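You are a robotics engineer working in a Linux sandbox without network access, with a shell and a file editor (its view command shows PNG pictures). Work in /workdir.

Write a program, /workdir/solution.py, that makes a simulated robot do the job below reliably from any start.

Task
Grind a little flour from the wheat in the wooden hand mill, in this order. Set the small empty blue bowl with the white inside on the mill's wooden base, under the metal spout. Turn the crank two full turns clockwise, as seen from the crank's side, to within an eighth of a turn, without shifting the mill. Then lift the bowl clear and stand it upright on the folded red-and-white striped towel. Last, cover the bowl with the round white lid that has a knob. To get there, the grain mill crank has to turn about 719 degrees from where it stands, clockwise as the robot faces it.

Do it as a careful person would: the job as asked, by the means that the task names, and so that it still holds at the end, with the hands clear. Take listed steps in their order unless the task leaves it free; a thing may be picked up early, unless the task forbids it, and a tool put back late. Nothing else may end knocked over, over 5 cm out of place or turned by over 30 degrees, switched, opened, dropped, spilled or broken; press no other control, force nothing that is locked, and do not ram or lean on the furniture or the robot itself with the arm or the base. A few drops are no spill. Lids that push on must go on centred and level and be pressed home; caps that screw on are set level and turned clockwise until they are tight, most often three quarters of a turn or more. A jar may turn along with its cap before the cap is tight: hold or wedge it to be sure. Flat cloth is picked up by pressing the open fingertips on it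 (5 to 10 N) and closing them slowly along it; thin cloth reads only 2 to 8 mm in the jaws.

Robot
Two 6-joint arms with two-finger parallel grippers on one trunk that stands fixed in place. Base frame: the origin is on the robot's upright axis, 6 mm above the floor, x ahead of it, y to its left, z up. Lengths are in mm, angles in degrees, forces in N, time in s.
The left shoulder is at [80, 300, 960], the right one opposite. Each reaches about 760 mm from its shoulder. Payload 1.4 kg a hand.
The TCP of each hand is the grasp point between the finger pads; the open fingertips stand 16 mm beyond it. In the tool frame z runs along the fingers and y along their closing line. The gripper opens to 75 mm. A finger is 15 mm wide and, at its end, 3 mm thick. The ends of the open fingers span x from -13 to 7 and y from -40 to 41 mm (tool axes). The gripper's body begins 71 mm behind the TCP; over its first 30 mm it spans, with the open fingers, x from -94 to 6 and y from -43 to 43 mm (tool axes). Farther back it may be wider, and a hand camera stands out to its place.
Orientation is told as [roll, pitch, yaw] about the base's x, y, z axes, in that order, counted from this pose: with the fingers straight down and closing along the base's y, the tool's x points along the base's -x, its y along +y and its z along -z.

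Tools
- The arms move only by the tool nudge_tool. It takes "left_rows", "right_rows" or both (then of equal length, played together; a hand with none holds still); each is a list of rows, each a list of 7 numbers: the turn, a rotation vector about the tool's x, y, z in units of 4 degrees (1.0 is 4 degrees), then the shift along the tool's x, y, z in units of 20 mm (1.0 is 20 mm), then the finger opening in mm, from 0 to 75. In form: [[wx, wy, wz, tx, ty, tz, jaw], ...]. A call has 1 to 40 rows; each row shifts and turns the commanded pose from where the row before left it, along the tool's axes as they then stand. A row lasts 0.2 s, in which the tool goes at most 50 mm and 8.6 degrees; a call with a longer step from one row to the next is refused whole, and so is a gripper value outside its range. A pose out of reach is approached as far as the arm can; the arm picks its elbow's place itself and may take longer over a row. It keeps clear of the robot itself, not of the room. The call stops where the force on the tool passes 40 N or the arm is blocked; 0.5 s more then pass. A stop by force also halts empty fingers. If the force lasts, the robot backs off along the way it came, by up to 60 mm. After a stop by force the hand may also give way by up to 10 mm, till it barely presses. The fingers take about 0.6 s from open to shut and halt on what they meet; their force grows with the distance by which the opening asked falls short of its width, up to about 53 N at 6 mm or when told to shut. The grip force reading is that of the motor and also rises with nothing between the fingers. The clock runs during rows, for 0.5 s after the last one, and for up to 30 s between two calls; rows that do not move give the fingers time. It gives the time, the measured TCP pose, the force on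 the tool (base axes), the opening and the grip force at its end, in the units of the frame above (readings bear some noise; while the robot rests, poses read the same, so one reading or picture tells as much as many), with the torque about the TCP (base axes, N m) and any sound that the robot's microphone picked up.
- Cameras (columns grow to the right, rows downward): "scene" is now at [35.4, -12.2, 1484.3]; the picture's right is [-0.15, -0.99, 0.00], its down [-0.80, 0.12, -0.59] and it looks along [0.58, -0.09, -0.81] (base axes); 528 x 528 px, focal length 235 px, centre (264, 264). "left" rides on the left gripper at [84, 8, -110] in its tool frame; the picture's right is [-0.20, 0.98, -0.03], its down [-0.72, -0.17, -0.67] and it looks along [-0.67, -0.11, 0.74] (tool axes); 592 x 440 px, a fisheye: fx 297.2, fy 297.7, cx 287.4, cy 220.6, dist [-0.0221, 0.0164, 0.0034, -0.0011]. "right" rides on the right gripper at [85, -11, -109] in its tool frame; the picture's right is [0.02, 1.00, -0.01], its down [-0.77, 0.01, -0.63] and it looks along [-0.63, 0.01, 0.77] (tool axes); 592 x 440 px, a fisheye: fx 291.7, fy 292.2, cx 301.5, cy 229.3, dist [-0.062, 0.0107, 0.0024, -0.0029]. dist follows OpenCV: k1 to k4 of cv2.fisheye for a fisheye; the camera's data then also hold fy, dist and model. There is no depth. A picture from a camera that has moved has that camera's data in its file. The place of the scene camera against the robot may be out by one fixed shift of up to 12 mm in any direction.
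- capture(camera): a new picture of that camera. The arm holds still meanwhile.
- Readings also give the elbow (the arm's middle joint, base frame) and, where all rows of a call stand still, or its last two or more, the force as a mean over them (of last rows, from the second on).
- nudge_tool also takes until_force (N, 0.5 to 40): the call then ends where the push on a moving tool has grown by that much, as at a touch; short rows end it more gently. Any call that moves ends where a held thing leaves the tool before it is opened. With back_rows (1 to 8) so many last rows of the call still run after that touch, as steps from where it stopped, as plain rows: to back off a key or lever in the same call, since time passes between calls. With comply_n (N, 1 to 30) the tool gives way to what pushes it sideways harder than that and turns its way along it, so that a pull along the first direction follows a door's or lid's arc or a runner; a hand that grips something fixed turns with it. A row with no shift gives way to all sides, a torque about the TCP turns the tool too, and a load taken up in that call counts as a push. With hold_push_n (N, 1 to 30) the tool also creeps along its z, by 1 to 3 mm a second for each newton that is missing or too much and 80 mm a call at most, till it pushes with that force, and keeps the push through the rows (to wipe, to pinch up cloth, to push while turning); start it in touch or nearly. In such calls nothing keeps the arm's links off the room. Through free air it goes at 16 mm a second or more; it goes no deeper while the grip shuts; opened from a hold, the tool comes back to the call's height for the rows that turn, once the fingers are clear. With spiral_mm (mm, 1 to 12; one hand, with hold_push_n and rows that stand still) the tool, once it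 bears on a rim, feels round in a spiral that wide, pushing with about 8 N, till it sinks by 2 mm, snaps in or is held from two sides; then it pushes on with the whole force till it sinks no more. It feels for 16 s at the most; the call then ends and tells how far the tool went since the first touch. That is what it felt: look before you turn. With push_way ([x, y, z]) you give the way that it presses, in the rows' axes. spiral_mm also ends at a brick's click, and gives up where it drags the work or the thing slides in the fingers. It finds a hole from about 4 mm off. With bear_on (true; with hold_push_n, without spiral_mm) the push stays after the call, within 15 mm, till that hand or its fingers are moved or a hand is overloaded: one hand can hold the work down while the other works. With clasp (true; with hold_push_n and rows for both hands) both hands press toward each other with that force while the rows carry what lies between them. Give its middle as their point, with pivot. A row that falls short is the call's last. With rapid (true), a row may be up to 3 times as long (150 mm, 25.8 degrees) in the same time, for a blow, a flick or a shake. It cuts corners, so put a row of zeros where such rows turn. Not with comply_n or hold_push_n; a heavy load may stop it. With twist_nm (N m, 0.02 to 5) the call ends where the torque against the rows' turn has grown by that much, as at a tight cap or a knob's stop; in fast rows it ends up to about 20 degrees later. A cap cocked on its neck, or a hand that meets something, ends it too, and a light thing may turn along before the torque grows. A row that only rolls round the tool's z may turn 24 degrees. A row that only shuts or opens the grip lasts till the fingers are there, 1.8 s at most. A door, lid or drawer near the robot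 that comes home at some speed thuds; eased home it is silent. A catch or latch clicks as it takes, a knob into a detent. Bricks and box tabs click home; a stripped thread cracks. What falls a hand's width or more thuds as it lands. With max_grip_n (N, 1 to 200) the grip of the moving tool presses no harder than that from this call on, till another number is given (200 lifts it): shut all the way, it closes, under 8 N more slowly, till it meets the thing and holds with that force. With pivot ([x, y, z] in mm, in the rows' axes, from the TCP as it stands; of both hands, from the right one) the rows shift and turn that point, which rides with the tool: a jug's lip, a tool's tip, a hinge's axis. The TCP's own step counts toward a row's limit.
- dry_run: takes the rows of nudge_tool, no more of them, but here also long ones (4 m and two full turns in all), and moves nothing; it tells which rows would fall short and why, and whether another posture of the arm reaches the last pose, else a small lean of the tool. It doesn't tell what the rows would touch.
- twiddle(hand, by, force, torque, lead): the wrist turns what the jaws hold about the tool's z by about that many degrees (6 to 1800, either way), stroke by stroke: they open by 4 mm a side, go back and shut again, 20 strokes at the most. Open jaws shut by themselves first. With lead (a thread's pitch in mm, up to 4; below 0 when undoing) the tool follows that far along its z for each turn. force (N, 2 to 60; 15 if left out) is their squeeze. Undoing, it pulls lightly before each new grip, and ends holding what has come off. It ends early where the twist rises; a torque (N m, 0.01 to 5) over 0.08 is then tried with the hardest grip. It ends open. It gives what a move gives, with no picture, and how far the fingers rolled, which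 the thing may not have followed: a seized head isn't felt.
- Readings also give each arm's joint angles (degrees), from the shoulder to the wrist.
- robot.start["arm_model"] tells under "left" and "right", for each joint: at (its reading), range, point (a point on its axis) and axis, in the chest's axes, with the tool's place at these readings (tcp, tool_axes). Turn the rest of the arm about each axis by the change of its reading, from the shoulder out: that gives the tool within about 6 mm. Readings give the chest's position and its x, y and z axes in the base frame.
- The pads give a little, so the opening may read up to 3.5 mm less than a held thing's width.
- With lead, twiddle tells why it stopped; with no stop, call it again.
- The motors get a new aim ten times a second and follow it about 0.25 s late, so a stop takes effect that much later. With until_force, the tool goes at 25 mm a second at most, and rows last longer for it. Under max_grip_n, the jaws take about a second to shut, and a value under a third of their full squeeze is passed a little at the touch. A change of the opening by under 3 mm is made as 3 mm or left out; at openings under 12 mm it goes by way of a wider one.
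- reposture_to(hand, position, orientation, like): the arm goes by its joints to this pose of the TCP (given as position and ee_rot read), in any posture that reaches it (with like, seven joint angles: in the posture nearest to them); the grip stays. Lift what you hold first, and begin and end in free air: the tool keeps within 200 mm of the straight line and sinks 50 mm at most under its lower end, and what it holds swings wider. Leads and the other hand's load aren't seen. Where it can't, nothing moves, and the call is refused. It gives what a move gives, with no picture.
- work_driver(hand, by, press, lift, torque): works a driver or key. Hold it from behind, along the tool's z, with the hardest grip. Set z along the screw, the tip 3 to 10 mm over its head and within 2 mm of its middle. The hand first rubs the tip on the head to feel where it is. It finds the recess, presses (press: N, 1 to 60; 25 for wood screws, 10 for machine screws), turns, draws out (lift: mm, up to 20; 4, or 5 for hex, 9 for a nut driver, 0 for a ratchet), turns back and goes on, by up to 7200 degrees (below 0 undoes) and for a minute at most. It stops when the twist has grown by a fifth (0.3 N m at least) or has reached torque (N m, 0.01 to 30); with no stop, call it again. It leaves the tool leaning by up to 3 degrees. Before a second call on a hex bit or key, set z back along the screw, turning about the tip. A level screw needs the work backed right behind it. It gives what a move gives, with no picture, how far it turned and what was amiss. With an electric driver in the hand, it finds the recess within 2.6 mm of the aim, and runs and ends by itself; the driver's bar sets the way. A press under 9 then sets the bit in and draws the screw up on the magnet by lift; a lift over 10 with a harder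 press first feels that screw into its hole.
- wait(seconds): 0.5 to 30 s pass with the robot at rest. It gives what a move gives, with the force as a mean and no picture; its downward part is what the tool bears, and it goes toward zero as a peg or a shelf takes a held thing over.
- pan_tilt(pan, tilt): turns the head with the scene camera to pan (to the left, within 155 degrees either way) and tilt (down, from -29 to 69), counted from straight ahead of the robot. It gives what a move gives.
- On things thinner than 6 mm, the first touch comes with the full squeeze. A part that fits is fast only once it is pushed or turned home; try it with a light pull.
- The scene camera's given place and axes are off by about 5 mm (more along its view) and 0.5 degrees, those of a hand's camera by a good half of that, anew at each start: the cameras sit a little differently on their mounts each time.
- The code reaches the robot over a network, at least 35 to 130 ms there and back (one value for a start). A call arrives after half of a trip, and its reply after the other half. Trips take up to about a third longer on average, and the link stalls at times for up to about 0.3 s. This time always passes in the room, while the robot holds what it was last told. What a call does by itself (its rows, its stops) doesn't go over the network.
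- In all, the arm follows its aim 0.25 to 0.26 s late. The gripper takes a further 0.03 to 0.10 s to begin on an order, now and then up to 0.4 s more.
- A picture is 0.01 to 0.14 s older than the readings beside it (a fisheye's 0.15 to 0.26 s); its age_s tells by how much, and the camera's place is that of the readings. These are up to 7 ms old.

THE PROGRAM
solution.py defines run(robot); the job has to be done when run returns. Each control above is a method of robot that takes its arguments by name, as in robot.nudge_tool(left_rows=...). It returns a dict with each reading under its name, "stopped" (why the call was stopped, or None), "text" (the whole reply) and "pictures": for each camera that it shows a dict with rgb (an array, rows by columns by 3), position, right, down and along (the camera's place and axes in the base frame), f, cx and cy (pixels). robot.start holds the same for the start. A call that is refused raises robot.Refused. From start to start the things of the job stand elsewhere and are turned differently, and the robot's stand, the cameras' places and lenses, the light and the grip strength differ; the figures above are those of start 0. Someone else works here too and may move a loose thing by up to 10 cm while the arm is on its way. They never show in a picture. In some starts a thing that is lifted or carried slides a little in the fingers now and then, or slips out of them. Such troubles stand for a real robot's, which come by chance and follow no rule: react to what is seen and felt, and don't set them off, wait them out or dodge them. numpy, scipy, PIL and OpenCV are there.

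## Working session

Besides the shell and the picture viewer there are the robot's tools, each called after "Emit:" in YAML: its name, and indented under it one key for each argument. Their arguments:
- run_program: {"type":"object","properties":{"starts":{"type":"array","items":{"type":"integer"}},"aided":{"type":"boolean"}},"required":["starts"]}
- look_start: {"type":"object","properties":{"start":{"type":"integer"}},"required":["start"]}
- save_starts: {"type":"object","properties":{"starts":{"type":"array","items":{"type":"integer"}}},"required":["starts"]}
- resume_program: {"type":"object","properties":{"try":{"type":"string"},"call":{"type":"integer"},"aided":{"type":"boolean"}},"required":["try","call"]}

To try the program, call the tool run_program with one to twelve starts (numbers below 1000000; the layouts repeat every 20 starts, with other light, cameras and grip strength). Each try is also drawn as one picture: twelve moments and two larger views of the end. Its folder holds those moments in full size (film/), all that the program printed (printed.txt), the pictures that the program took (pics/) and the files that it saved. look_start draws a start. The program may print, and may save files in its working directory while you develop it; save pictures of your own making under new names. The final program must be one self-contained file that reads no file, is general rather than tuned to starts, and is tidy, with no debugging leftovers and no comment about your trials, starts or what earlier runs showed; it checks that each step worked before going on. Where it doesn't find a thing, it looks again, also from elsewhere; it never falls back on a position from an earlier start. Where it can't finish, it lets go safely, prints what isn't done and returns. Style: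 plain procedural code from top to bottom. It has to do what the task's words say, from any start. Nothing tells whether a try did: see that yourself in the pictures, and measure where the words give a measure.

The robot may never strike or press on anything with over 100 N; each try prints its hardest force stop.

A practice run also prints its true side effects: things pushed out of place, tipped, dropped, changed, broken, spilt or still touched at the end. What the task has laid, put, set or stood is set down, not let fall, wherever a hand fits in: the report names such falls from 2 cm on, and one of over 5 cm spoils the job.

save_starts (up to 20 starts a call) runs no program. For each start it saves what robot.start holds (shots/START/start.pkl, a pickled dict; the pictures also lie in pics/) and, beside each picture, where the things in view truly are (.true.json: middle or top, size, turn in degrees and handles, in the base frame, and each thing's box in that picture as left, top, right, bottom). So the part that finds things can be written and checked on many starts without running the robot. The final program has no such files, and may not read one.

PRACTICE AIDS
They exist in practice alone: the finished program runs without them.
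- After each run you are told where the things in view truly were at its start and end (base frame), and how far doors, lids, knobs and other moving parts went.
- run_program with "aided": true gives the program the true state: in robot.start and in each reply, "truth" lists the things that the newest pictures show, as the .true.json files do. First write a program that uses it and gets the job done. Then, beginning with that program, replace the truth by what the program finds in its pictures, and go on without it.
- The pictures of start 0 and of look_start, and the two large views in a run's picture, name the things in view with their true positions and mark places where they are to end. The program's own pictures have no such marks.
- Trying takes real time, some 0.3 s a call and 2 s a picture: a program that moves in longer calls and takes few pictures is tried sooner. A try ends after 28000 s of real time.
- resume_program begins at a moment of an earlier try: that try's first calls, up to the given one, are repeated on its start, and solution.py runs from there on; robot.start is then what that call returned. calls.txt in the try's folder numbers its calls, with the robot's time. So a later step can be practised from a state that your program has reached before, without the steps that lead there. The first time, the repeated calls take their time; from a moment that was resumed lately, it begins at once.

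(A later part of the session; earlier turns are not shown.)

```bash
cd /workdir && cat src/d_steps.py; cat dev/build.sh dev/stub.py dev/ed.py
```

```text
# ---------------------------------------------------------------- planning grasps

def stand_off(job, axes, back, aside, up):
    """A way back from where the tool points, out from under the spout, and up."""
    return up * UP + aside * job.things["mill"][1][:, 1] - back * unit(axes[..., 2] * FLAT)


def grasps(job, name):
    """Tool poses in a thing's own frame that hold it, each with a cost."""
    found = []
    for tilt in range(25, 74, 3):
        axes = turn("y", -tilt) @ FINGERS_DOWN
        cost = ((tilt - 46) / 12) ** 2
        if name == "lid":
            found.append((cost, (job.scale * KNOB_HEIGHT * UP - axes @ KNOB_IN_HAND, axes)))
            continue
        for side in (1, -1):
            wall = np.array([0, side * BOWL_WALL, TOP["bowl"]]) * job.scale - 10 * UP
            found.append((cost, (wall, turn("x", -side * BOWL_FLARE) @ axes)))
    return found


def reach_for(job, arm, name, grasp, foot, support, near=None):
    """The best (cost, tool pose) that has a round thing's foot at a point, with the given grasp.

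    The thing may be turned about its own axis. If it is to be set on a support, it may also be
    tipped a little where the reach demands it. 'near' favours an orientation of the tool.
    """
    spin, tip = np.transpose(list(product(range(0, 360, 4), range(0, 25 if support else 1, 3))))
    heading = np.degrees(np.arctan2(grasp[1][1, 2], grasp[1][0, 2]))
    positions = foot + turn("z", spin - heading) @ grasp[0] + 0.3 * tip[:, None] * UP
    axes = turn("z", spin) @ turn("y", -tip) @ turn("z", -heading) @ grasp[1]
    cost = np.full(len(spin), 3000.0)
    able = slack(inverse(arm.base, positions, axes) - arm.bias) > 0
    if able.any():
        ways = [stand_off(job, axes[able], *way) for way in [(0, 0, 0), RETREAT, *STAND_OFFS[support]]]
        cost[able] = 0.3 * tip[able] + 0.05 * tip[able] ** 2 + np.max(
            [awkwardness(job, arm, positions[able] + way, axes[able], name) for way in ways], axis=0)
    if near is not None:
        cost += 0.25 * length(rotation_vector(near.T @ axes))
    best = np.argmin(cost)
    return cost[best], (positions[best], axes[best])


def place_on(job, support):
    """The point of a support on which a load's foot is to stand."""
    return point_of(job, support, [*job.spots[support], TOP[support]])


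def plan_transfer(job, name, foot, support):
    """The (cost, arm, grasp) that best suits both picking a thing up and setting it down."""
    plans = []
    for arm, (cost, grasp) in product(job.arms, grasps(job, name)):
        cost += reach_for(job, arm, name, grasp, job.things[name][0], None)[0]
        if not plans or cost < min(plan[0] for plan in plans):
            plans.append((cost + reach_for(job, arm, name, grasp, foot, support)[0], arm, grasp))
    return min(plans, key=lambda plan: plan[0])


def choose_towel_spot(job):
    """Picks the spot nearest to the towel's middle that both bowl and lid can be brought to."""
    middle, axes = job.things["towel"]
    ways = [(unit((arm.base - middle) * FLAT) @ axes)[:2] for arm in job.arms]
    spots = [np.zeros(2)] + [far * way for far in (14, 27, 38) for way in [*ways, unit(sum(ways))]]
    least = np.inf
    for spot in spots:
        foot = point_of(job, "towel", [*spot, TOP["towel"]])
        cost = (length(spot) / 12) ** 3
        if cost + 3 < least:
            cost += plan_transfer(job, "bowl", foot, "towel")[0]
            cost += plan_transfer(job, "lid", foot + job.scale * TOP["bowl"] * UP, "bowl")[0]
            if cost < least:
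                least, job.spots["towel"] = cost, spot


# ---------------------------------------------------------------- picking up and setting down

def holds(job, arm, name):
    low, high = GRIP_WIDTH[name]
    return low < job.reply[arm.name + "_width"] < high


def approach(job, arm, name, support=None):
    """Nears a thing, or brings it near its support, looking again and again.

    Gives the tool pose at which to grip it or let it go; None if something is amiss.
    """
    axes = None
    for stage in range(5):
        foot = place_on(job, support) if support else job.things[name][0]
        cost, (position, axes) = reach_for(job, arm, name, arm.grasp, foot, support, axes)
        if cost >= 2000:
            return None
        hover = position + stand_off(job, axes, *STAND_OFFS[support][stage > 0])
        if stage == 4 or stage > 1 and length(hover - tool_pose(job, arm)[0]) < 9:
            return position, axes
        if not travel(job, arm, inverse(arm.base, hover, axes)):
            return None
        trim(job, arm, hover, 4 if stage else 10, 1)
        if not look(job, arm, support or name, 6 if stage else 15):
            return None


def grip(job, arm, name, position, axes):
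    """Comes down on a thing and shuts the fingers on it."""
    above = position + 32 * UP
    if not (glide(job, arm, above, axes) and trim(job, arm, above, 4, 1)
            and glide(job, arm, position, axes, 8) and trim(job, arm, position, 2.5)):
        return False
    set_jaw(job, arm, 0, SQUEEZE[name])
    return holds(job, arm, name)


def lower(job, arm, position, axes):
    """Lowers a load that should rest with the tool at about this pose, until it does rest."""
    glide(job, arm, position + 20 * UP, axes, 5)
    pressed = 0
    for _ in range(14):
        short = position - tool_pose(job, arm)[0]
        if not shift(job, arm, 0.7 * short * FLAT - 5 * UP, 3):
            return
        height = (tool_pose(job, arm)[0] - position)[2]
        sunk = -short[2] - height
        pressed = pressed + 5 - sunk if sunk < 2.5 else 0
        if pressed > np.clip(7 + 2 * height, 3, 20):
            break
    shift(job, arm, 6 * UP)


def transfer(job, name, support):
    """Picks a thing up and sets it on a support, or else back where it stood."""
    _, arm, arm.grasp = plan_transfer(job, name, place_on(job, support), support)
    arm.jaw = OPENING[name]
    origin = approach(job, arm, name)
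    if origin is None:
        return
    if grip(job, arm, name, *origin):
        arm.load, model = name, (arm.base, arm.bias)
        lifted = origin[0] + 22 * UP
        goal = (shift(job, arm, 22 * UP, 6) and trim(job, arm, lifted, 5) and holds(job, arm, name)
                and approach(job, arm, name, support))
        if not goal:
            job.reply = job.robot.wait(seconds=1)
        if not goal and holds(job, arm, name):
            goal, (arm.base, arm.bias) = origin, model
            travel(job, arm, inverse(arm.base, lifted, origin[1]))
        if holds(job, arm, name):
            lower(job, arm, *goal)
        job.things[name] = load_pose(job, arm)[0], STANDING
    arm.load = None
    set_jaw(job, arm, OPENING[name])
    shift(job, arm, stand_off(job, tool_pose(job, arm)[1], *RETREAT))


def survey(job):
    """Folds the arms away and finds all the things with the scene camera."""
    for attempt, glance in enumerate((0, 15, -15, 0)):
        if attempt:
            job.reply = job.robot.pan_tilt(pan=job.pan + glance, tilt=job.tilt)
        sights = [position for position, _ in job.things.values()]
        if len(sights) < len(PARTS):
            sights += list(turn("z", job.pan + np.arange(-20, 31, 10)) @ [680, 0, job.counter])
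        for arm in sorted(job.arms, key=lambda arm: -length(tool_pose(job, arm)[0] - arm.base)):
            park(job, arm, np.array(sights), 2 * attempt)
        if find_all(job, scene_view(job)):
            return True
    return False


def stands_on(job, name, support):
    return length((job.things[name][0] - place_on(job, support)) * FLAT) < LEEWAY[support]


def put(job, name, support):
    """Sets a thing on a support until the scene camera shows it standing there."""
    for _ in range(5):
        if stands_on(job, name, support):
            break
        if support == "towel":
            choose_towel_spot(job)
        transfer(job, name, support)
        if not survey(job):
            return False
    return stands_on(job, name, support)


# ---------------------------------------------------------------- grinding

def stroke_poses(job, style, start, end):
    """Tool poses that hold the crank's handle and roll with it from one angle to another."""
    tilt, roll = style
    angles = np.linspace(start, end, int(abs(end - start) / 5) + 2)
    frames = job.things["mill"][1] @ turn("x", angles)
    axes = frames @ turn("x", roll - (start + end) / 2) @ turn("y", -tilt) @ FINGERS_DOWN
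    handles = job.things["crank"][0] - CRANK_RADIUS * job.scale * frames[:, :, 1]
    return handles - axes @ HANDLE_IN_HAND, axes


def plan_crank(job):
    """The (cost, arm, style) that best suits strokes all round the crank's circle."""
    back = -70 * job.things["mill"][1][:, 0]
    plans = []
    for arm, style in product(job.arms, product(range(45, 81, 5), range(-30, 31, 15))):
        strokes = [stroke_poses(job, style, start, start + 90)
                   for start in job.crank + np.arange(0, 360, 90)]
        strokes += [(positions[[0, -1]] + back, axes[[0, -1]]) for positions, axes in strokes[::3]]
        cost = awkwardness(job, arm, *map(np.concatenate, zip(*strokes)), "crank").max()
        plans.append((cost + ((style[0] - 62) / 10) ** 2, arm, style))
    return min(plans, key=lambda plan: plan[0])


def stroke(job, arm, style, end):
    """Grips the crank's handle, turns it on to an angle and lets go."""
    positions, axes = stroke_poses(job, style, job.crank, end)
    if not glide(job, arm, positions[0], axes[0], 12):
        return False
    look(job, arm, "crank", 7)
    positions, axes = stroke_poses(job, style, job.crank, end)
    if not trim(job, arm, positions[0], 2.5):
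        return False
    set_jaw(job, arm, 0, SQUEEZE["crank"])
    path = inverse(arm.base, positions, axes)
    turned = False
    if holds(job, arm, "crank"):
        turned = play(job, arm, path[1:] - path[0] + posture(job, arm)) and holds(job, arm, "crank")
        position, axes = tool_pose(job, arm)
        set_crank(job, crank_angle(job, position + axes @ HANDLE_IN_HAND))
    set_jaw(job, arm, OPENING["crank"])
    return turned


def work_crank(job, goal):
    """Turns the crank toward an angle in strokes of about a quarter of a turn."""
    _, arm, style = plan_crank(job)
    arm.jaw = OPENING["crank"]
    axle = job.things["mill"][1][:, 0]
    ends = np.linspace(job.crank, goal, int(abs(goal - job.crank) / 95) + 2)[1:]
    for back, doubt in ((115, 15), (65, 6)):
        positions, axes = stroke_poses(job, style, job.crank, ends[0])
        if not (travel(job, arm, inverse(arm.base, positions[0] - back * axle, axes[0]))
                and look(job, arm, "crank", doubt)):
            return
    for end in ends:
        if not stroke(job, arm, style, end):
            break
    shift(job, arm, -70 * axle)


def grind(job):
    """Turns the crank twice round, until the scene camera shows it where it began."""
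    goal = job.crank + 720
    for _ in range(5):
        if not put(job, "bowl", "mill"):
            return False
        work_crank(job, goal)
        if not survey(job):
            return False
        if abs(job.crank - goal) < 25:
            return True
    return False


# ---------------------------------------------------------------- the job

def run(robot):
    pan, tilt = robot.start["head pan, tilt"]
    pictures = robot.start["pictures"]
    job = SimpleNamespace(
        robot=robot, reply=robot.start, random=np.random.default_rng(0), pan=pan, tilt=tilt,
        eye=np.array(pictures["scene"]["position"]), things={}, crank=0.0, scale=1.0,
        counter=FLOOR + COUNTER_HEIGHT, spots=dict.fromkeys(TOP, (0, 0)),
        arms=[SimpleNamespace(name=name, base=base, bias=np.zeros(6), jaw=75.0,
                              load=None, grasp=None) for name, base in ARM_BASE.items()])
    for arm in job.arms:
        position, axes = read_pose(job, arm)
        arm.lens = (pictures[arm.name]["position"] - position) @ axes

    raise_hands(job)
    if not survey(job):
        print("Not done: nothing was begun, as not all of mill, bowl, towel and lid were found.")
    elif not put(job, "bowl", "mill"):
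        print("Not done: setting the bowl under the spout, and all that follows it.")
    elif not grind(job):
        print("Not done: the two turns of the crank, standing the bowl on the towel, covering it.")
    elif not put(job, "bowl", "towel"):
        print("Not done: standing the bowl on the towel, and covering it.")
    elif not put(job, "lid", "bowl"):
        print("Not done: covering the bowl.")
    else:
        print("The flour is ground, and the bowl stands covered on the towel.")
cd /workdir; cat src/a_head.py src/b_see.py src/b2_find.py src/c_move.py src/d_steps.py > solution.py
[ "$1" = final ] || cat dev/stub.py >> solution.py
python -m py_compile solution.py && wc solution.py


import pickle, time, io, contextlib, copy
NAMES={'bowl':'prep bowl','lid':'cereal dispenser lid','towel':'folded tea towel','mill':'grain mill'}
LOG=[]; TR={}; LAST={}; FITS=[]; CALLS=[]
np.set_printoptions(precision=1,suppress=True,linewidth=200)
def true_foot(job,name):
    t=TR.get(NAMES.get(name))
    if t is None: return np.full(3,np.nan)
    if name=='mill': return t['centre']-turn('z',t['yaw']-180)@[0,-60,131]*t['size'][2]/262
    if name=='towel': return np.array([*t['centre'][:2],true_foot(job,'mill')[2]])
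    return t['centre']-UP*t['size'][2]/2
def snap(job):
    d={k:v for k,v in vars(job).items() if k not in('robot','random')}
    d['reply']={k:v for k,v in job.reply.items() if k not in('pictures','truth','text')}
    return copy.deepcopy(d)
_fit=fit
def fit(job,view,names,*a,**k):
    q=_fit(job,view,names,*a,**k); FITS.append(f"{'all' if len(names)>1 else names[0]} {q:.2f}"); return q
_look=look
def look(job,arm,target,*a):
    before=snap(job); FITS.clear(); t=time.process_time(); b=copy.deepcopy(arm)
    ok=_look(job,arm,target,*a); before['reply']=snap(job)['reply']
    LOG.append(dict(kind='look',doubt=a,job=before,after=snap(job),arm=arm.name,target=target,picture=LAST['picture'],truth=dict(TR),ok=ok,call=len(CALLS)))
    p0,a0=tool_pose(job,b); p1,a1=tool_pose(job,arm); extra=''
    if arm.load:
        lp=load_pose(job,arm); h={'bowl':25,'lid':22}[arm.load]*job.scale
        est=lp[0]+h*(lp[1][:,2]-UP)-job.things[target][0]
        extra=f" | rel err {est-(true_foot(job,arm.load)-true_foot(job,target))} lean {lean_of(lp[1]):.0f}/{TR.get(NAMES[arm.load],{}).get('tilt')}"
    print(f" [{len(LOG)-1}@{len(CALLS)}] look {arm.name} {target} {ok} {', '.join(FITS)} d {p1-p0} r {rotation_vector(a1@a0.T)}"+(f" crank {before['crank']:.0f}>{job.crank:.0f}/{TR.get('grain mill crank',{}).get('now')}" if target=='crank' else '')+extra,f'{time.process_time()-t:.1f}s')
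    return ok
_find_all=find_all
def find_all(job,view):
    before=snap(job); FITS.clear(); t=time.process_time(); ok=_find_all(job,view)
    LOG.append(dict(kind='scene',job=before,after=snap(job),picture=LAST['picture'],truth=dict(TR),ok=ok,call=len(CALLS)))
    best={}
    for f in FITS: best[f.split()[0]]=max(best.get(f.split()[0],0),float(f.split()[1]))
    print(f"[{len(LOG)-1}@{len(CALLS)}] scene {ok} s {job.scale:.3f} crank {job.crank:.0f}/{TR.get('grain mill crank',{}).get('now')} {best.get('crank')}",*[f"{n} {best.get(n)} {(job.things[n][0]-np.nan_to_num(true_foot(job,n))).round()}" for n in NAMES if n in job.things],len(FITS),f'{time.process_time()-t:.1f}s')
    return ok
_plan_transfer=plan_transfer
def plan_transfer(job,name,foot,support):
    r=_plan_transfer(job,name,foot,support); LAST['plan']=f"{name}>{support} {r[1].name} cost {r[0]:.1f} tilt {180-lean_of(r[2][1]):.0f} side {r[2][0][1]:.0f} spot {np.array(job.spots.get(support,0))}"; return r
_approach=approach
def approach(job,arm,name,support=None):
    if not support: print(LAST['plan'])
    r=_approach(job,arm,name,support)
    print(' approach',None if r is None else (inverse(arm.base,*r)[0]-arm.bias).round(),'' if r is None else f'tip {lean_of(r[1]@arm.grasp[1].T):.0f} gap {clearance(job,arm,inverse(arm.base,*r),OPENING[name],name)[0]:.0f}','bias',arm.base-ARM_BASE[arm.name],arm.bias); return r
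_grip=grip
def grip(job,arm,name,position,axes):
    ok=_grip(job,arm,name,position,axes); p,a=tool_pose(job,arm); print(f' @{len(CALLS)} grip',ok,job.reply[arm.name+'_width'],p-position,rotation_vector(a@axes.T)); return ok
_lower=lower
def lower(job,arm,position,axes):
    n=len(CALLS); r=_lower(job,arm,position,axes)
    print(f' @{len(CALLS)} lower',*[(tool_pose(SimpleNamespace(reply=c[2]),arm)[0]-position).round() for c in CALLS[n:]],rotation_vector(tool_pose(job,arm)[1]@axes.T)); return r
_plan_crank=plan_crank
def plan_crank(job):
    r=_plan_crank(job); print('crank',r[1].name,round(r[0],1),r[2]); return r
_stroke=stroke
def stroke(job,arm,style,end):
    ok=_stroke(job,arm,style,end); c=CALLS[-2][2]
    print(f'   stroke {ok} {end:.0f} felt {job.crank:.0f} w',CALLS[-3][2].get(arm.name+'_width'),c.get(arm.name+'_width'),'F',c.get(arm.name+'_wrist_force'),'mill',true_foot(job,'mill')[:2]); return ok
_run=run
def run(robot):
    TR.update({t['name']:t for t in robot.start.get('truth',[])})
    class Spy:
        start=robot.start; Refused=robot.Refused
        def __getattr__(s,name):
            def call(**k):
                r=getattr(robot,name)(**k)
                CALLS.append((name,copy.deepcopy(k),{a:b for a,b in r.items() if a not in('pictures','truth')}))
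                if 'heard' in r['text'].lower() or 'sound' in r['text'].lower(): print('  SOUND @',len(CALLS),[l for l in r['text'].splitlines() if 'heard' in l.lower() or 'sound' in l.lower()])
                if name=='capture':
                    TR.update({t['name']:t for t in r.get('truth',[])}); LAST['picture']=r['pictures'][k['camera']]
                return r
            return call
    buf=io.StringIO()
    try:
        with contextlib.redirect_stdout(buf): _run(Spy())
    finally:
        pickle.dump((LOG,CALLS),open('log.pkl','wb')); open('trace.txt','w').write(buf.getvalue())
        print(buf.getvalue().splitlines()[-1][:200],len(CALLS),'calls',round(time.process_time()),'s cpu')
def sub(f,a,b,new):
    s=open(f).read(); i=s.index(a); j=s.index(b,i); open(f,'w').write(s[:i]+new+s[j:])
def rep(f,a,b):
    s=open(f).read(); assert a in s,a; open(f,'w').write(s.replace(a,b))
A,B,B2,C,D=[f'/workdir/src/{n}.py' for n in('a_head','b_see','b2_find','c_move','d_steps')]
```

```bash
cd /workdir && cat runs/010_start29/trace.txt | cut -c1-260; cat dev/lag.py; cat dev/replay.py
```

```text
[0@5] scene True s 1.066 crank -2/0.6 1.04 bowl 1.3 [12.  5.  3.] lid 1.37 [11.  8.  3.] towel 1.36 [15. 10.  3.] mill 0.91 [19.  6.  3.] 36 24.3s
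bowl>mill right cost 0.3 tilt 47 side 56 spot [0 0]
 [1@8] look right bowl True all 0.88, bowl 0.92 d [ 4.6  1.  -8. ] r [-1.5  2.6 -1.3] 2.2s
 [2@12] look right bowl True all 0.89, bowl 0.87 d [1.3 2.  0.2] r [-0.   0.1  0.1] 2.0s
 approach [ 16. -15. 121.  25.   5. -13.] tip 0 gap 23 bias [8.1 7.5 3.9] [-0.1  1.2  0.4  1.6  1.2  0.3]
 @15 grip True 7.7 [ 1.2 -1.4 -2.8] [-0.2 -0.2 -0.2]
 [3@20] look right mill True bowl 0.96, all 0.81, mill 0.72 d [2.4 6.  1.2] r [ 0.3 -0.1  0.1] | rel err [-5.7  0.2  1.1] lean 2/3 2.5s
 [4@23] look right mill True bowl 0.84, all 0.78, mill 0.75 d [1.8 0.2 0. ] r [ 0.2  0.  -0.5] | rel err [-6.6  1.3  1.4] lean 1/2 2.4s
 approach [ -3.  10.  92.  27.   5. -15.] tip 0 gap 18 bias [11.8 11.7  5.7] [0.1 1.3 0.3 1.5 1.3 1.2]
 @30 lower [ 2.  1. 16.] [ 1. -0.  8.] [ 1. -0.  3.] [ 2. -0.  2.] [ 2. -0.  2.] [1. 0. 2.] [1. 0. 2.] [-0.1 -1.   0. ]
[5@35] scene True s 1.066 crank -1/0.6 1.05 bowl 1.29 [16.  4.  3.] lid 1.37 [11.  8.  3.] towel 1.39 [15. 10.  3.] mill 0.93 [17.  5.  3.] 9 3.4s
crank right 5.4 (65, -30)
 [6@38] look right crank True all 0.70, crank 0.62 d [ 1.2 -2.7 -2.5] r [ 0.4  0.2 -0.9] crank -1>-0/0.6 1.8s
 [7@41] look right crank True all 0.71, crank 0.61 d [-1.  -3.  -1.1] r [ 0.1 -0.  -0.2] crank -0>-0/0.6 1.8s
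 [8@44] look right crank True all 0.72, crank 0.51, crank 0.51, crank 0.53 d [ 3.  -0.9 -0.2] r [ 0.1 -0.2  0.3] crank -0>-0/0.6 2.3s
   stroke True 89 felt 82 w 26.9 26.9 F [2.3, 0.2, 0.3] mill [ 527.6 -401.7]
 [9@52] look right crank True all 0.55, all 0.53, all 0.53, crank 0.51, crank 0.51, crank 0.53 d [ 0.9 -0.9 -3.8] r [-0.1 -0.5 -0.1] crank 82>87/86.2 5.2s
   stroke True 179 felt 174 w 27.0 27.2 F [0.6, 3.7, -6.9] mill [ 527.6 -401.7]
 [10@60] look right crank True all 0.71, crank 0.64 d [-1.8  0.3  0.1] r [-0.5 -0.3  0.3] crank 174>175/176.2 1.6s
   stroke True 269 felt 270 w 27.0 27.0 F [2.8, -3.2, 0.3] mill [ 527.6 -401.7]
 [11@67] look right crank True all 0.75, crank 0.37, crank 0.37, crank 0.37 d [-2.8  2.3  2.6] r [ 0.8  0.6 -0.2] crank 270>270/260.8 2.2s
   stroke True 359 felt 359 w 26.4 26.4 F [-2.9, 7.9, -0.7] mill [ 527.6 -401.7]
 [12@75] look right crank True all 0.42, all 0.37, all 0.37, crank 0.14, crank 0.50, crank 0.50 d [ 2.2 -1.8  0.6] r [ 0.3  0.2 -0.1] crank 359>346/346.3 4.7s
   stroke True 449 felt 447 w 27.0 27.5 F [2.8, 0.9, -2.9] mill [ 527.6 -401.7]
 [13@83] look right crank True all 0.59, crank 0.56 d [ 5.1 -4.9 -3.1] r [-0.4 -0.5  1.2] crank 447>450/448.8 1.9s
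   stroke True 539 felt 528 w 26.9 26.9 F [-3.4, 6.7, -5.1] mill [ 527.8 -399.6]
 [14@90] look right crank True all 0.65, crank 0.65 d [-2.7 -1.4  0.3] r [-0.5 -0.2  0.6] crank 528>530/531.3 1.8s
   stroke True 629 felt 631 w 27.0 27.0 F [-2.9, 6.2, -6.8] mill [ 527.8 -399.6]
 [15@97] look right crank True all 0.74, crank 0.41, crank 0.41, crank 0.42 d [-1.   2.8  2.2] r [ 0.6  0.8 -0.3] crank 631>623/622.9 2.2s
   stroke True 719 felt 706 w 27.0 27.2 F [-0.2, 3.9, 0.1] mill [ 527.8 -399.6]
[16@104] scene True s 1.066 crank 703/704.1 1.03 bowl 1.27 [16.  4.  3.] lid 1.37 [11.  8.  3.] towel 1.38 [15. 10.  3.] mill 0.92 [17.  6.  3.] 9 3.1s
bowl>towel right cost 0.2 tilt 47 side 56 spot [0. 0.]
 [17@107] look right bowl True all 0.89, bowl 0.94 d [-5.9  6.7  5.3] r [-0.6 -0.1  0.1] 2.0s
 [18@111] look right bowl True all 0.84, bowl 0.87 d [1.4 2.8 0.3] r [-0.   0.1 -0.1] 1.9s
 approach [ -3.  12.  88.  29.   6. -12.] tip 0 gap 25 bias [13.2  7.6  6.8] [ 0.7  1.3 -0.1  2.4  1.5  1.4]
 @116 grip True 4.4 [ 1.1 -2.2  4. ] [-0.7 -0.5 -0.3]
 [19@121] look right towel True bowl 0.87, all 0.96, towel 0.94 d [-0.  -6.6 -0.8] r [-0.3 -0.   0.4] | rel err [ 4.4 -1.7 -1.5] lean 3/4 1.7s
 [20@125] look right towel True bowl 0.93, all 1.15, towel 1.09 d [ 0.2 -0.   0.8] r [-0.   0.1  0.1] | rel err [ 5.9 -2.4 -1.5] lean 1/1 1.8s
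 approach [ 19.  26.  70.  35.  10. -12.] tip 0 gap 23 bias [13.2  3.   6.7] [ 0.4  1.2 -0.1  2.5  1.2  0.6]
 @133 lower [-1.  1. 17.] [-0.  0. 15.] [-0.  0. 10.] [1. 0. 4.] [4. 1. 0.] [ 4. -0. -2.] [ 3.  0. -3.] [ 2. -0. -3.] [-0.  -1.7 -0.3]
[21@137] scene True s 1.066 crank 702/704.1 1.02 bowl 1.2 [13.  8.  5.] lid 1.37 [11.  8.  3.] towel 1.3 [12. 11.  3.] mill 0.98 [17.  5.  3.] 9 3.2s
lid>bowl right cost 0.1 tilt 49 side 0 spot [0 0]
 [22@140] look right lid True all 1.02, lid 1.17 d [-1.5 -1.4 -2. ] r [-0.7 -0.3 -0.2] 2.1s
 [23@143] look right lid True all 1.11, lid 1.14 d [ 1.2 -0.4 -0. ] r [ 0.3 -0.1 -0.2] 2.0s
 approach [38. 13. 95. 19. -3. -2.] tip 0 gap 20 bias [11.2  2.9  4.5] [ 0.4  1.2 -0.   2.3  1.9  0.4]
 @147 grip True 32.0 [-0.8  1.2  1.7] [0.  0.  0.5]
The right arm stopped: stopped in row 6 (right hand): the held thing left the tool; the commanded pose is now the measured one
 approach None  bias [11.2  2.9  4.5] [ 0.4  1.2 -0.   2.3  1.9  0.4]
[24@155] scene True s 1.066 crank 702/704.1 1.02 bowl 1.21 [16.  7.  2.] lid 1.62 [12.  8.  3.] towel 1.27 [12. 11.  3.] mill 0.97 [18.  5.  3.] 19 7.0s
lid>bowl right cost 0.1 tilt 49 side 0 spot [0 0]
 [25@158] look right lid True all 1.02, lid 1.22 d [-1.   2.1  0.5] r [ 0.2  0.2 -0.3] 2.1s
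 [26@161] look right lid True all 1.05, lid 1.25 d [ 1.3 -0.5  0.5] r [-0.   0.3  0.4] 1.9s
 approach [31. 14. 94. 19. -2. -1.] tip 0 gap 21 bias [12.7  3.6  6.3] [ 0.4  1.3 -0.   2.6  1.6  0.6]
 @165 grip True 31.6 [ 0.9  1.  -2.5] [-0.1 -0.  -0.3]
 [27@170] look right bowl True lid 0.81, all 0.98, bowl 1.03 d [3.6 6.3 2.1] r [0.1 0.7 0.3] | rel err [3.2 0.5 1.7] lean 1/1 1.9s
 [28@173] look right bowl True lid 0.75, all 0.68, bowl 0.55 d [ 2.5 -0.1 -2.5] r [1.  0.8 1.2] | rel err [ 3.7 -1.   0.4] lean 2/0 2.0s
 approach [10. 25. 66. 35.  2.  1.] tip 0 gap 17 bias [21.6  3.5 12.2] [ 0.5  1.7  0.   3.3 -0.4  0.6]
 @179 lower [ 5. -2.  8.] [ 2. -1.  6.] [1. 0. 2.] [1. 0. 1.] [1. 1. 1.] [-0. -0.  1.] [-0.2 -0.5  0.1]
[29@183] scene True s 1.066 crank 702/704.1 1.02 bowl None [18.  7.  2.] lid 1.41 [18.  7.  2.] towel None [12. 11.  3.] mill 0.97 [17.  5.  3.] 5 2.4s
The flour is ground, and the bowl stands covered on the towel.
exec(open('dev/lib.py').read())
for a in sys.argv[1:]:
  run,rng=a.split(':'); lo,hi=map(int,rng.split('-')); L,C=load_log(run); print(run); cmd={}
  for i in range(1,len(C)):
    n,k,r=C[i]
    if not lo<=i+1<=hi: continue
    if n!='nudge_tool': print(i+1,n,r.get('t'),[(np.array(r[h+'_position'])-prev[h+'_position']).round(1) for h in ARM_BASE if h+'_position' in r] if i+1>lo else ''); continue
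    prev=next(c[2] for c in C[i-1::-1] if 'left_position' in c[2]); h='left' if 'left_rows' in k else 'right'; arm=SimpleNamespace(name=h)
    p0,A=read_pose(SimpleNamespace(reply=prev),arm); p=p0
    for row in np.array(k[h+'_rows']): p=p+A@row[3:6]*20; A=A@rotation(row[:3]*4)
    p1,A1=read_pose(SimpleNamespace(reply=r),arm); cmd[h]=cmd.get(h,0)+p1-p; prev=r
    print(i+1,h,len(k[h+'_rows']),'ask',(p-p0).round(),'err',p1-p,rotation_vector(A1@A.T),'sum',cmd[h].round(),'F',r[h+'_wrist_force'],r[h+'_width'])
exec(open('dev/lib.py').read())
for a in sys.argv[1:]:
    if '=' in a: exec('K.'+a)
exec(open('dev/stub.py').read())
for run_ in [a for a in sys.argv[1:] if '=' not in a]:
    name,_,ids=run_.partition(':'); L,C=load_log(name); W=None; LOG.clear(); print(name)
    for i,l in enumerate(L):
        if ids and (str(i) not in ids.split(',') and l['kind'] not in ids): LOG.append(0); continue
        job,arm=revive(l); TR.update(l['truth']); LAST['picture']=None
        if W is not None:
            job.scale,job.counter=W.scale,W.counter
            if arm: job.things=dict(W.things); set_crank(job,job.crank)
        if arm: look(job,arm,l['target'],l.get('doubt',(10,))[0])
        else: find_all(job,scene_view(job)); W=job
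```

```bash
cd /workdir && for d in runs/010_start*; do echo $d $(grep '^crank' $d/trace.txt); grep -E 'look .* crank' $d/trace.txt | sed -E 's/.*crank (True|False) (.*) d .*crank ([-0-9]+>[-0-9]+\/[-0-9.a-zA-Z ]+).*/\2 | \3/' | awk '{printf "%s ; ", $0} END {print ""}' | cut -c1-900; done
```

```text
runs/010_start22 crank right 2.5 (60, 0)
all 0.84, crank 1.12 | -1>0/0.8 1.7s ; all 0.83, crank 1.09 | 0>0/0.8 1.7s ; all 0.83, crank 0.87 | 0>0/0.8 1.7s ; all 0.80, crank 0.53, crank 0.54, crank 0.55 | 87>86/82.4 1.9s ; all 0.87, crank 0.96 | 168>167/167.0 1.8s ; all 0.87, crank 0.71 | 267>268/269.2 1.7s ; all 0.81, crank 0.90 | 362>361/359.9 1.6s ; all 0.94, crank 0.71 | 445>445/441.4 1.5s ; all 0.87, crank 0.94 | 528>527/527.2 1.7s ; all 0.84, crank 0.67 | 628>628/629.7 1.7s ; 
runs/010_start23 crank right 2.6 (60, 0)
all 0.77, crank 1.14 | -2>0/0.7 1.7s ; all 0.79, crank 0.89 | 0>1/0.7 1.5s ; all 0.86, crank 0.66 | 1>1/0.7 1.6s ; all 0.71, crank 0.53, crank 0.55, crank 0.54 | 86>86/82.1 2.1s ; all 0.90, crank 0.80 | 172>173/174.6 1.7s ; all 0.99, crank 0.72 | 257>257/255.9 1.7s ; all 0.82, crank 0.79 | 347>348/348.6 1.4s ; all 0.85, crank 0.72 | 432>432/429.8 1.3s ; all 0.84, crank 0.84 | 525>526/527.4 1.6s ; all 1.00, crank 0.71 | 615>615/615.1 1.9s ; 
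runs/010_start24 crank right 2.1 (60, 0)
all 0.74, crank 0.84 | -1>1/0.8 1.6s ; all 0.68, crank 0.70 | 1>1/0.8 1.6s ; all 0.78, crank 0.47, crank 0.48, crank 0.48 | 1>1/0.8 2.0s ; all 0.50, all 0.51, all 0.27, crank 0.44, crank 0.45, crank 0.46 | 88>88/84.2 4.6s ; all 0.81, crank 0.68 | 162>162/161.8 1.7s ; all 0.92, crank 0.50, crank 0.54, crank 0.54 | 262>262/261.7 2.0s ; all 0.75, crank 0.60 | 349>349/348.6 1.5s ; all 0.63, crank 0.49, crank 0.49, crank 0.49 | 447>447/445.0 2.0s ; all 0.81, crank 0.72 | 523>522/522.5 1.4s ; all 0.90, crank 0.50, crank 0.50, crank 0.50 | 618>618/617.4 2.2s ; 
runs/010_start25 crank right 2.2 (60, 0)
all 0.72, crank 0.79 | -1>-0/0.6 2.0s ; all 0.70, crank 0.84 | -0>-0/0.6 1.6s ; all 0.76, crank 0.69 | -0>0/0.6 1.5s ; all 0.57, crank 0.37, crank 0.38, crank 0.39 | 85>85/87.2 2.0s ; all 0.77, crank 0.74 | 174>171/171.2 2.1s ; all 0.83, crank 0.57 | 268>260/260.1 1.7s ; all 0.80, crank 0.81 | 352>352/351.0 1.7s ; all 0.63, crank 0.47, crank 0.47, crank 0.47 | 448>449/450.6 2.4s ; all 0.75, crank 0.75 | 533>531/530.5 1.7s ; all 0.83, crank 0.56 | 627>620/620.3 1.6s ; 
runs/010_start26 crank left 2.5 (60, 0)
all 0.75, crank 1.08 | 2>2/0.7 1.7s ; all 0.74, crank 1.03 | 2>2/0.7 1.9s ; all 0.73, crank 0.76 | 2>2/0.7 1.5s ; all 0.73, crank 0.41, crank 0.41, crank 0.41 | 89>90/89.1 2.1s ; all 0.76, crank 0.81 | 183>182/180.8 1.8s ; all 0.86, crank 0.64 | 268>267/266.1 1.9s ; all 0.74, crank 0.98 | 343>343/344.9 1.5s ; all 0.72, crank 0.66 | 442>442/443.8 1.5s ; all 0.81, crank 0.95 | 536>535/534.6 1.8s ; all 0.83, crank 0.67 | 625>623/622.3 1.8s ; 
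runs/010_start27 crank right 2.9 (60, 0)
all 0.94, crank 1.04 | 2>2/0.7 1.6s ; all 0.97, crank 1.00 | 2>2/0.7 1.5s ; all 0.89, crank 0.70 | 2>2/0.7 1.6s ; all 0.94, crank 0.85 | 89>89/89.3 1.7s ; all 0.84, crank 0.95 | 172>169/168.5 1.8s ; all 0.97, crank 0.78 | 270>269/267.2 1.8s ; all 0.74, crank 0.81 | 368>370/372.1 1.6s ; all 0.86, crank 0.73 | 454>455/459.4 1.5s ; all 0.89, crank 0.93 | 526>526/525.0 1.7s ; all 0.91, crank 0.82 | 629>627/625.0 1.7s ; 
runs/010_start28 crank right 1.9 (60, 0)
all 0.73, crank 0.77 | -2>-0/0.7 1.7s ; all 0.65, crank 0.69 | -0>-0/0.7 1.6s ; all 0.63, crank 0.35, crank 0.40, crank 0.38 | -0>0/0.7 2.2s ; all 0.67, crank 0.53, crank 0.54, crank 0.55 | 86>86/82.1 2.3s ; all 0.80, crank 0.72 | 168>168/167.4 2.0s ; all 0.85, crank 0.48, crank 0.49, crank 0.49 | 264>264/262.3 2.2s ; all 0.66, crank 0.52, crank 0.55, crank 0.56 | 352>352/349.8 2.1s ; all 0.63, crank 0.42, crank 0.43, crank 0.47 | 443>445/443.0 2.1s ; all 0.66, crank 0.64 | 529>527/526.7 1.6s ; all 0.86, crank 0.46, crank 0.46, crank 0.52 | 623>622/621.1 2.4s ; 
runs/010_start29 crank right 5.4 (65, -30)
all 0.70, crank 0.62 | -1>-0/0.6 1.8s ; all 0.71, crank 0.61 | -0>-0/0.6 1.8s ; all 0.72, crank 0.51, crank 0.51, crank 0.53 | -0>-0/0.6 2.3s ; all 0.55, all 0.53, all 0.53, crank 0.51, crank 0.51, crank 0.53 | 82>87/86.2 5.2s ; all 0.71, crank 0.64 | 174>175/176.2 1.6s ; all 0.75, crank 0.37, crank 0.37, crank 0.37 | 270>270/260.8 2.2s ; all 0.42, all 0.37, all 0.37, crank 0.14, crank 0.50, crank 0.50 | 359>346/346.3 4.7s ; all 0.59, crank 0.56 | 447>450/448.8 1.9s ; all 0.65, crank 0.65 | 528>530/531.3 1.8s ; all 0.74, crank 0.41, crank 0.41, crank 0.42 | 631>623/622.9 2.2s ; 
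runs/010_start30 crank left 3.9 (60, -15)
all 0.84, crank 0.87 | 2>2/0.7 1.6s ; all 0.80, crank 0.79 | 2>2/0.7 1.5s ; all 0.92, crank 0.91 | 2>2/0.7 1.9s ; all 0.67, crank 0.41, crank 0.41, crank 0.41 | 89>88/83.3 2.4s ; all 0.85, crank 0.84 | 175>180/181.0 1.7s ; all 0.89, crank 0.65 | 260>261/262.7 1.7s ; all 0.84, crank 0.88 | 364>364/359.7 1.5s ; all 0.73, crank 0.59 | 442>441/435.1 1.4s ; all 0.86, crank 0.86 | 534>539/539.2 1.7s ; all 0.92, crank 0.67 | 622>623/624.9 1.6s ; 
runs/010_start31 crank right 2.7 (60, -15)
all 0.68, crank 0.58 | -0>0/0.6 1.6s ; all 0.65, crank 0.61 | 0>0/0.6 1.8s ; all 0.67, crank 0.46, crank 0.47, crank 0.47 | 0>0/0.6 2.0s ; all 0.64, crank 0.50, crank 0.50, crank 0.50 | 85>86/86.3 2.3s ; all 0.81, crank 0.83 | 174>174/173.8 1.9s ; all 0.82, crank 0.50, crank 0.50, crank 0.50 | 260>259/259.0 2.4s ; all 0.70, crank 0.45, crank 0.46, crank 0.47 | 351>351/352.8 2.6s ; all 0.68, crank 0.54, crank 0.56 | 444>443/443.2 2.1s ; all 0.70, crank 0.66 | 529>529/528.0 1.8s ; all 0.82, crank 0.53, crank 0.54, crank 0.53 | 621>620/620.3 2.1s ; 
runs/010_start33 crank right 2.1 (60, 0)
all 0.65, crank 0.83 | -2>-1/0.7 1.6s ; all 0.63, crank 0.75 | -1>-0/0.7 1.5s ; all 0.56, crank 0.52, crank 0.54, crank 0.54 | -0>-0/0.7 2.2s ; all 0.54, all 0.54, all 0.55, crank 0.42, crank 0.42, crank 0.43 | 86>86/86.2 4.6s ; all 0.69, crank 0.80 | 181>180/179.8 1.4s ; all 0.80, crank 0.69 | 259>258/256.8 1.6s ; all 0.57, crank 0.67 | 351>352/352.8 1.5s ; all 0.60, crank 0.47, crank 0.48, crank 0.49 | 448>448/447.2 1.9s ; all 0.73, crank 0.80 | 527>528/528.3 1.6s ; all 0.81, crank 0.63 | 614>614/611.9 1.6s ; 
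runs/010_start34 crank right 2.7 (60, 0)
all 0.78, crank 1.04 | -2>1/0.7 1.8s ; all 0.82, crank 0.97 | 1>1/0.7 1.8s ; all 0.92, crank 0.99 | 1>1/0.7 1.7s ; all 0.66, crank 0.43, crank 0.48, crank 0.48 | 87>89/90.3 2.3s ; all 0.76, crank 0.92 | 173>170/169.9 1.8s ; all 0.88, crank 0.58 | 268>257/257.1 1.7s ; all 0.95, crank 0.96 | 343>343/342.0 1.8s ; all 0.68, crank 0.45, crank 0.45, crank 0.43 | 445>445/449.6 2.4s ; all 0.76, crank 0.83 | 528>525/525.4 1.7s ; all 0.89, crank 0.68 | 628>620/620.1 1.8s ; 
```

```bash
cd /workdir && python dev/lag.py 010_start29:56-92 2>&1 | cut -c1-200; cat dev/lib.py dev/show2.py
```

```text
010_start29
56 right 19 ask [-6. 91. 68.] err [ 1.9 -9.3 -2.2] [-3.4 -0.5 -2. ] sum [ 2. -9. -2.] F [0.6, 3.7, -6.9] 27.2
57 right 3 ask [0. 0. 0.] err [-1.4  8.   3.7] [ 2.  -0.1  1.6] sum [ 0. -1.  1.] F [2.1, -1.0, 1.0] 64.3
58 right 16 ask [-1. -7.  3.] err [-1.7  2.   3.2] [ 0.9 -0.2  0.3] sum [-1.  1.  5.] F [-0.4, 0.8, 3.5] 64.3
59 wait 144.3 [array([0., 0., 0.]), array([0.2, 0.4, 0.5])]
60 capture None []
61 right 1 ask [ 3. -2. -2.] err [-1.   1.1  1.8] [-0.1 -0.3 -0.1] sum [-2.  2.  7.] F [-1.5, 0.0, 3.5] 64.3
62 right 3 ask [0. 0. 0.] err [ 0.9 -0.2 -1. ] [-0.2  0.1  0.1] sum [-1.  2.  6.] F [0.5, -0.1, 1.9] 27.0
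63 right 19 ask [  3. -68.  81.] err [ 3.5  0.3 -7.3] [-1.1  0.7  0.3] sum [ 2.  2. -2.] F [2.8, -3.2, 0.3] 27.0
64 right 3 ask [0. 0. 0.] err [-2.1 -2.   2.4] [ 0.3 -0.  -0.6] sum [ 0. -0.  1.] F [0.6, 2.0, -3.5] 64.1
65 right 16 ask [-2. -8. 11.] err [-0.7  0.6  1.3] [ 1.1 -0.4  0.3] sum [-1.  1.  2.] F [2.3, -2.4, 4.3] 64.1
66 wait 161.3 [array([0. , 0.1, 0. ]), array([ 0.1,  0. , -0.2])]
67 capture None []
68 right 1 ask [ 3. -3. -4.] err [-2.3  2.7  5.8] [-0.4 -0.7 -0.1] sum [-3.  3.  8.] F [-1.1, 0.7, 1.8] 64.1
69 right 1 ask [ 2. -3. -6.] err [ 0.3  0.1 -0.3] [ 0. -0.  0.] sum [-3.  3.  7.] F [-0.5, 0.1, 2.0] 64.1
70 right 3 ask [0. 0. 0.] err [ 0.7 -0.8 -7.1] [0.5 1.1 0.1] sum [-2.  3.  0.] F [0.2, -0.3, 0.7] 26.4
71 right 18 ask [  4. -72. -82.] err [ 1.4 -2.3  3.9] [-2.3 -0.6 -0.3] sum [-1.  0.  4.] F [-2.9, 7.9, -0.7] 26.4
72 right 3 ask [0. 0. 0.] err [-0.2  1.4  0.9] [1.  0.1 0. ] sum [-1.  2.  5.] F [-1.1, 3.7, -3.8] 64.3
73 right 16 ask [ 0. -7.  8.] err [ 1.1 -3.4 -2.8] [ 1.6 -0.   0.4] sum [ 0. -2.  2.] F [1.5, -2.9, 2.1] 64.3
74 wait 179.6 [array([0., 0., 0.]), array([0., 0., 0.])]
75 capture None []
76 right 2 ask [-3.  5. 14.] err [-0.1  0.5 -7.2] [ 0.3  0.2 -0. ] sum [ 0. -1. -5.] F [-1.0, -0.7, -4.1] 64.3
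77 right 2 ask [-1.  2. 14.] err [-0.6 -0.1  1.1] [-0.2 -0.1 -0. ] sum [-0. -1. -4.] F [0.3, -1.7, -3.3] 64.3
78 right 3 ask [0. 0. 0.] err [ 0.5  1.3 -1.3] [ 0.1  0.8 -0.1] sum [ 0.  0. -5.] F [0.3, -0.7, 0.3] 27.0
79 right 21 ask [-12.  94. -91.] err [  2.  -17.9 -16.9] [-3.8  2.6 -3.1] sum [  2. -18. -22.] F [2.8, 0.9, -2.9] 27.5
80 right 3 ask [0. 0. 0.] err [ 0.  11.6 14.1] [ 1.9 -2.5  2.2] sum [ 2. -6. -8.] F [0.5, 1.3, -4.4] 63.6
81 right 18 ask [  8. -18.  -7.] err [-1.   5.  14.2] [ 1.1 -1.4  1. ] sum [ 1. -1.  6.] F [-0.7, -0.7, 4.9] 63.6
82 wait 202.2 [array([0., 0., 0.]), array([0. , 0.1, 0. ])]
83 capture None []
84 right 2 ask [ -5.   5. -12.] err [ 0.  -0.2 -1.3] [0.1 0.2 0. ] sum [ 1. -1.  5.] F [1.2, -3.2, 0.0] 63.6
85 right 3 ask [0. 0. 0.] err [ 0.4  0.2 -1.1] [-0.3  0.   0.1] sum [ 2. -1.  4.] F [-1.3, 0.3, 1.7] 26.9
86 right 18 ask [ 2. 79. 66.] err [-2.   0.4 -9.4] [-0.1  1.6 -1.1] sum [-0. -1. -5.] F [-3.4, 6.7, -5.1] 26.9
87 right 3 ask [0. 0. 0.] err [1.8 0.4 4.7] [-0.1 -0.6  0.5] sum [ 1. -0. -1.] F [-1.1, 1.1, -1.4] 63.8
88 right 16 ask [-9. -2.  3.] err [ 0.5 -0.5  5.9] [ 0.4 -0.8  0.4] sum [ 2. -1.  5.] F [-1.1, -0.9, 2.4] 63.8
89 wait 219.3 [array([0., 0., 0.]), array([0.2, 0.6, 0.2])]
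90 capture None []
91 right 1 ask [ 2.  2. -3.] err [-0.8 -0.8 -1.2] [0.  0.1 0. ] sum [ 1. -2.  4.] F [-3.4, -0.3, 0.9] 63.8
92 right 3 ask [0. 0. 0.] err [ 0.   0.3 -0.3] [-0.1  0.1 -0.1] sum [ 1. -1.  4.] F [-0.4, -1.6, 1.8] 27.0
import sys,pickle,glob,time; sys.path.insert(0,'dev')
exec(''.join(open(f'src/{f}.py').read() for f in('a_head','b_see','b2_find','c_move','d_steps')))
np.set_printoptions(precision=1,suppress=True,linewidth=200)
NAMES={'bowl':'prep bowl','lid':'cereal dispenser lid','towel':'folded tea towel','mill':'grain mill'}
def true_pose(TR,name,s,counter):
    t=TR[NAMES[name]]
    if name=='mill':
        F=turn('z',t['yaw']-180); return t['centre']-F@[0,-60,131]*s,F
    if name=='towel':
        c=np.array(t['corners']); d=c[2]-c[1] if length(c[2]-c[1])>length(c[1]-c[0]) else c[1]-c[0]
        return np.array([*t['centre'][:2],counter]),turn('z',(np.degrees(np.arctan2(d[1],d[0]))+120)%180-120)
    return t['centre']-UP*t['size'][2]/2,np.eye(3)
def draw(job,v,text='',k=1,centre=None,size=None):
    im=cv2.resize((255*(cv2.cvtColor(v.lab,cv2.COLOR_Lab2BGR).clip(0,1))**.8).astype(np.uint8),None,fx=k,fy=k,interpolation=cv2.INTER_CUBIC)
    focus(v,.9)
    for name in job.things:
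        L,C=outline(job,name,v.eye,5 if v.dist else 9)
        if not len(L): continue
        a=agreement(v,L[None],C)[0]
        for u,g in zip(project(v,L.mean(1)),a):
            if g!=0: cv2.circle(im,tuple((((u+.5)*k-.5)*8).astype(int).tolist()),11 if v.dist else 7,(0,255,0) if g>.25 else (255,0,255),-1,shift=3)
    if centre is not None: im=cv2.getRectSubPix(im,size,tuple(np.round(project(v,centre)*k)+.5))
    if v.dist: im=im[::-1,::-1].copy()
    cv2.putText(im,text,(3,14),0,.5,(0,255,255),1); return im
def sheet(T,cols,sc=1,out='dev/t.png'):
    T=[cv2.resize(t,T[0].shape[1::-1]) for t in T]
    while len(T)%cols:T.append(T[0]*0)
    cv2.imwrite(out,cv2.resize(np.vstack([np.hstack(T[i:i+cols]) for i in range(0,len(T),cols)]),None,fx=sc,fy=sc,interpolation=cv2.INTER_AREA))
def entry(l,seed=0):
    v=SimpleNamespace(**l['view']); v.clear=v.clear.astype(np.float32); v.lab=cv2.cvtColor(v.rgb.astype(np.float32)/255,cv2.COLOR_RGB2Lab); v.edges=edge_field(v)
    job=SimpleNamespace(things=dict(l['things']),scale=l['scale'],counter=l['counter'],crank=l['crank'],random=np.random.default_rng(seed),reply=l['reply'],skew=l['skew'],lens=l.get('lens'),jaw=l.get('jaw'))
    return job,v

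import copy
def load_log(run):
    return pickle.load(open(glob.glob(f'runs/{run}')[0]+'/log.pkl','rb'))
def revive(l,key='job',seed=0):
    job=SimpleNamespace(**copy.deepcopy(l[key])); job.random=np.random.default_rng(seed)
    job.robot=SimpleNamespace(wait=lambda **k:job.reply,capture=lambda camera:{'pictures':{camera:l['picture']}})
    arm=next((a for a in job.arms if a.name==l.get('arm')),None)
    return job,arm
def view_for(job,arm): return hand_view(job,arm) if arm else scene_view(job)
exec(open('dev/lib.py').read())
T=[]
for a in sys.argv[1:]:
    run,ids=a.split(':'); L,C=load_log(run)
    for i in ids.split(','):
        job,arm=revive(L[int(i)],'after'); v=view_for(job,arm)
        if arm.load: job.things[arm.load]=load_pose(job,arm)
        T.append(draw(job,v,f'{run} {i}',2,point_of(job,arm.load or L[int(i)]['target'],[0,0,0]),(800,440)))
        t=L[int(i)]['truth']; print(run,i,job.scale,[(n,t[NAMES[n]].get('size')) for n in NAMES])
sheet(T,2,.8,'dev/t.jpg')
```

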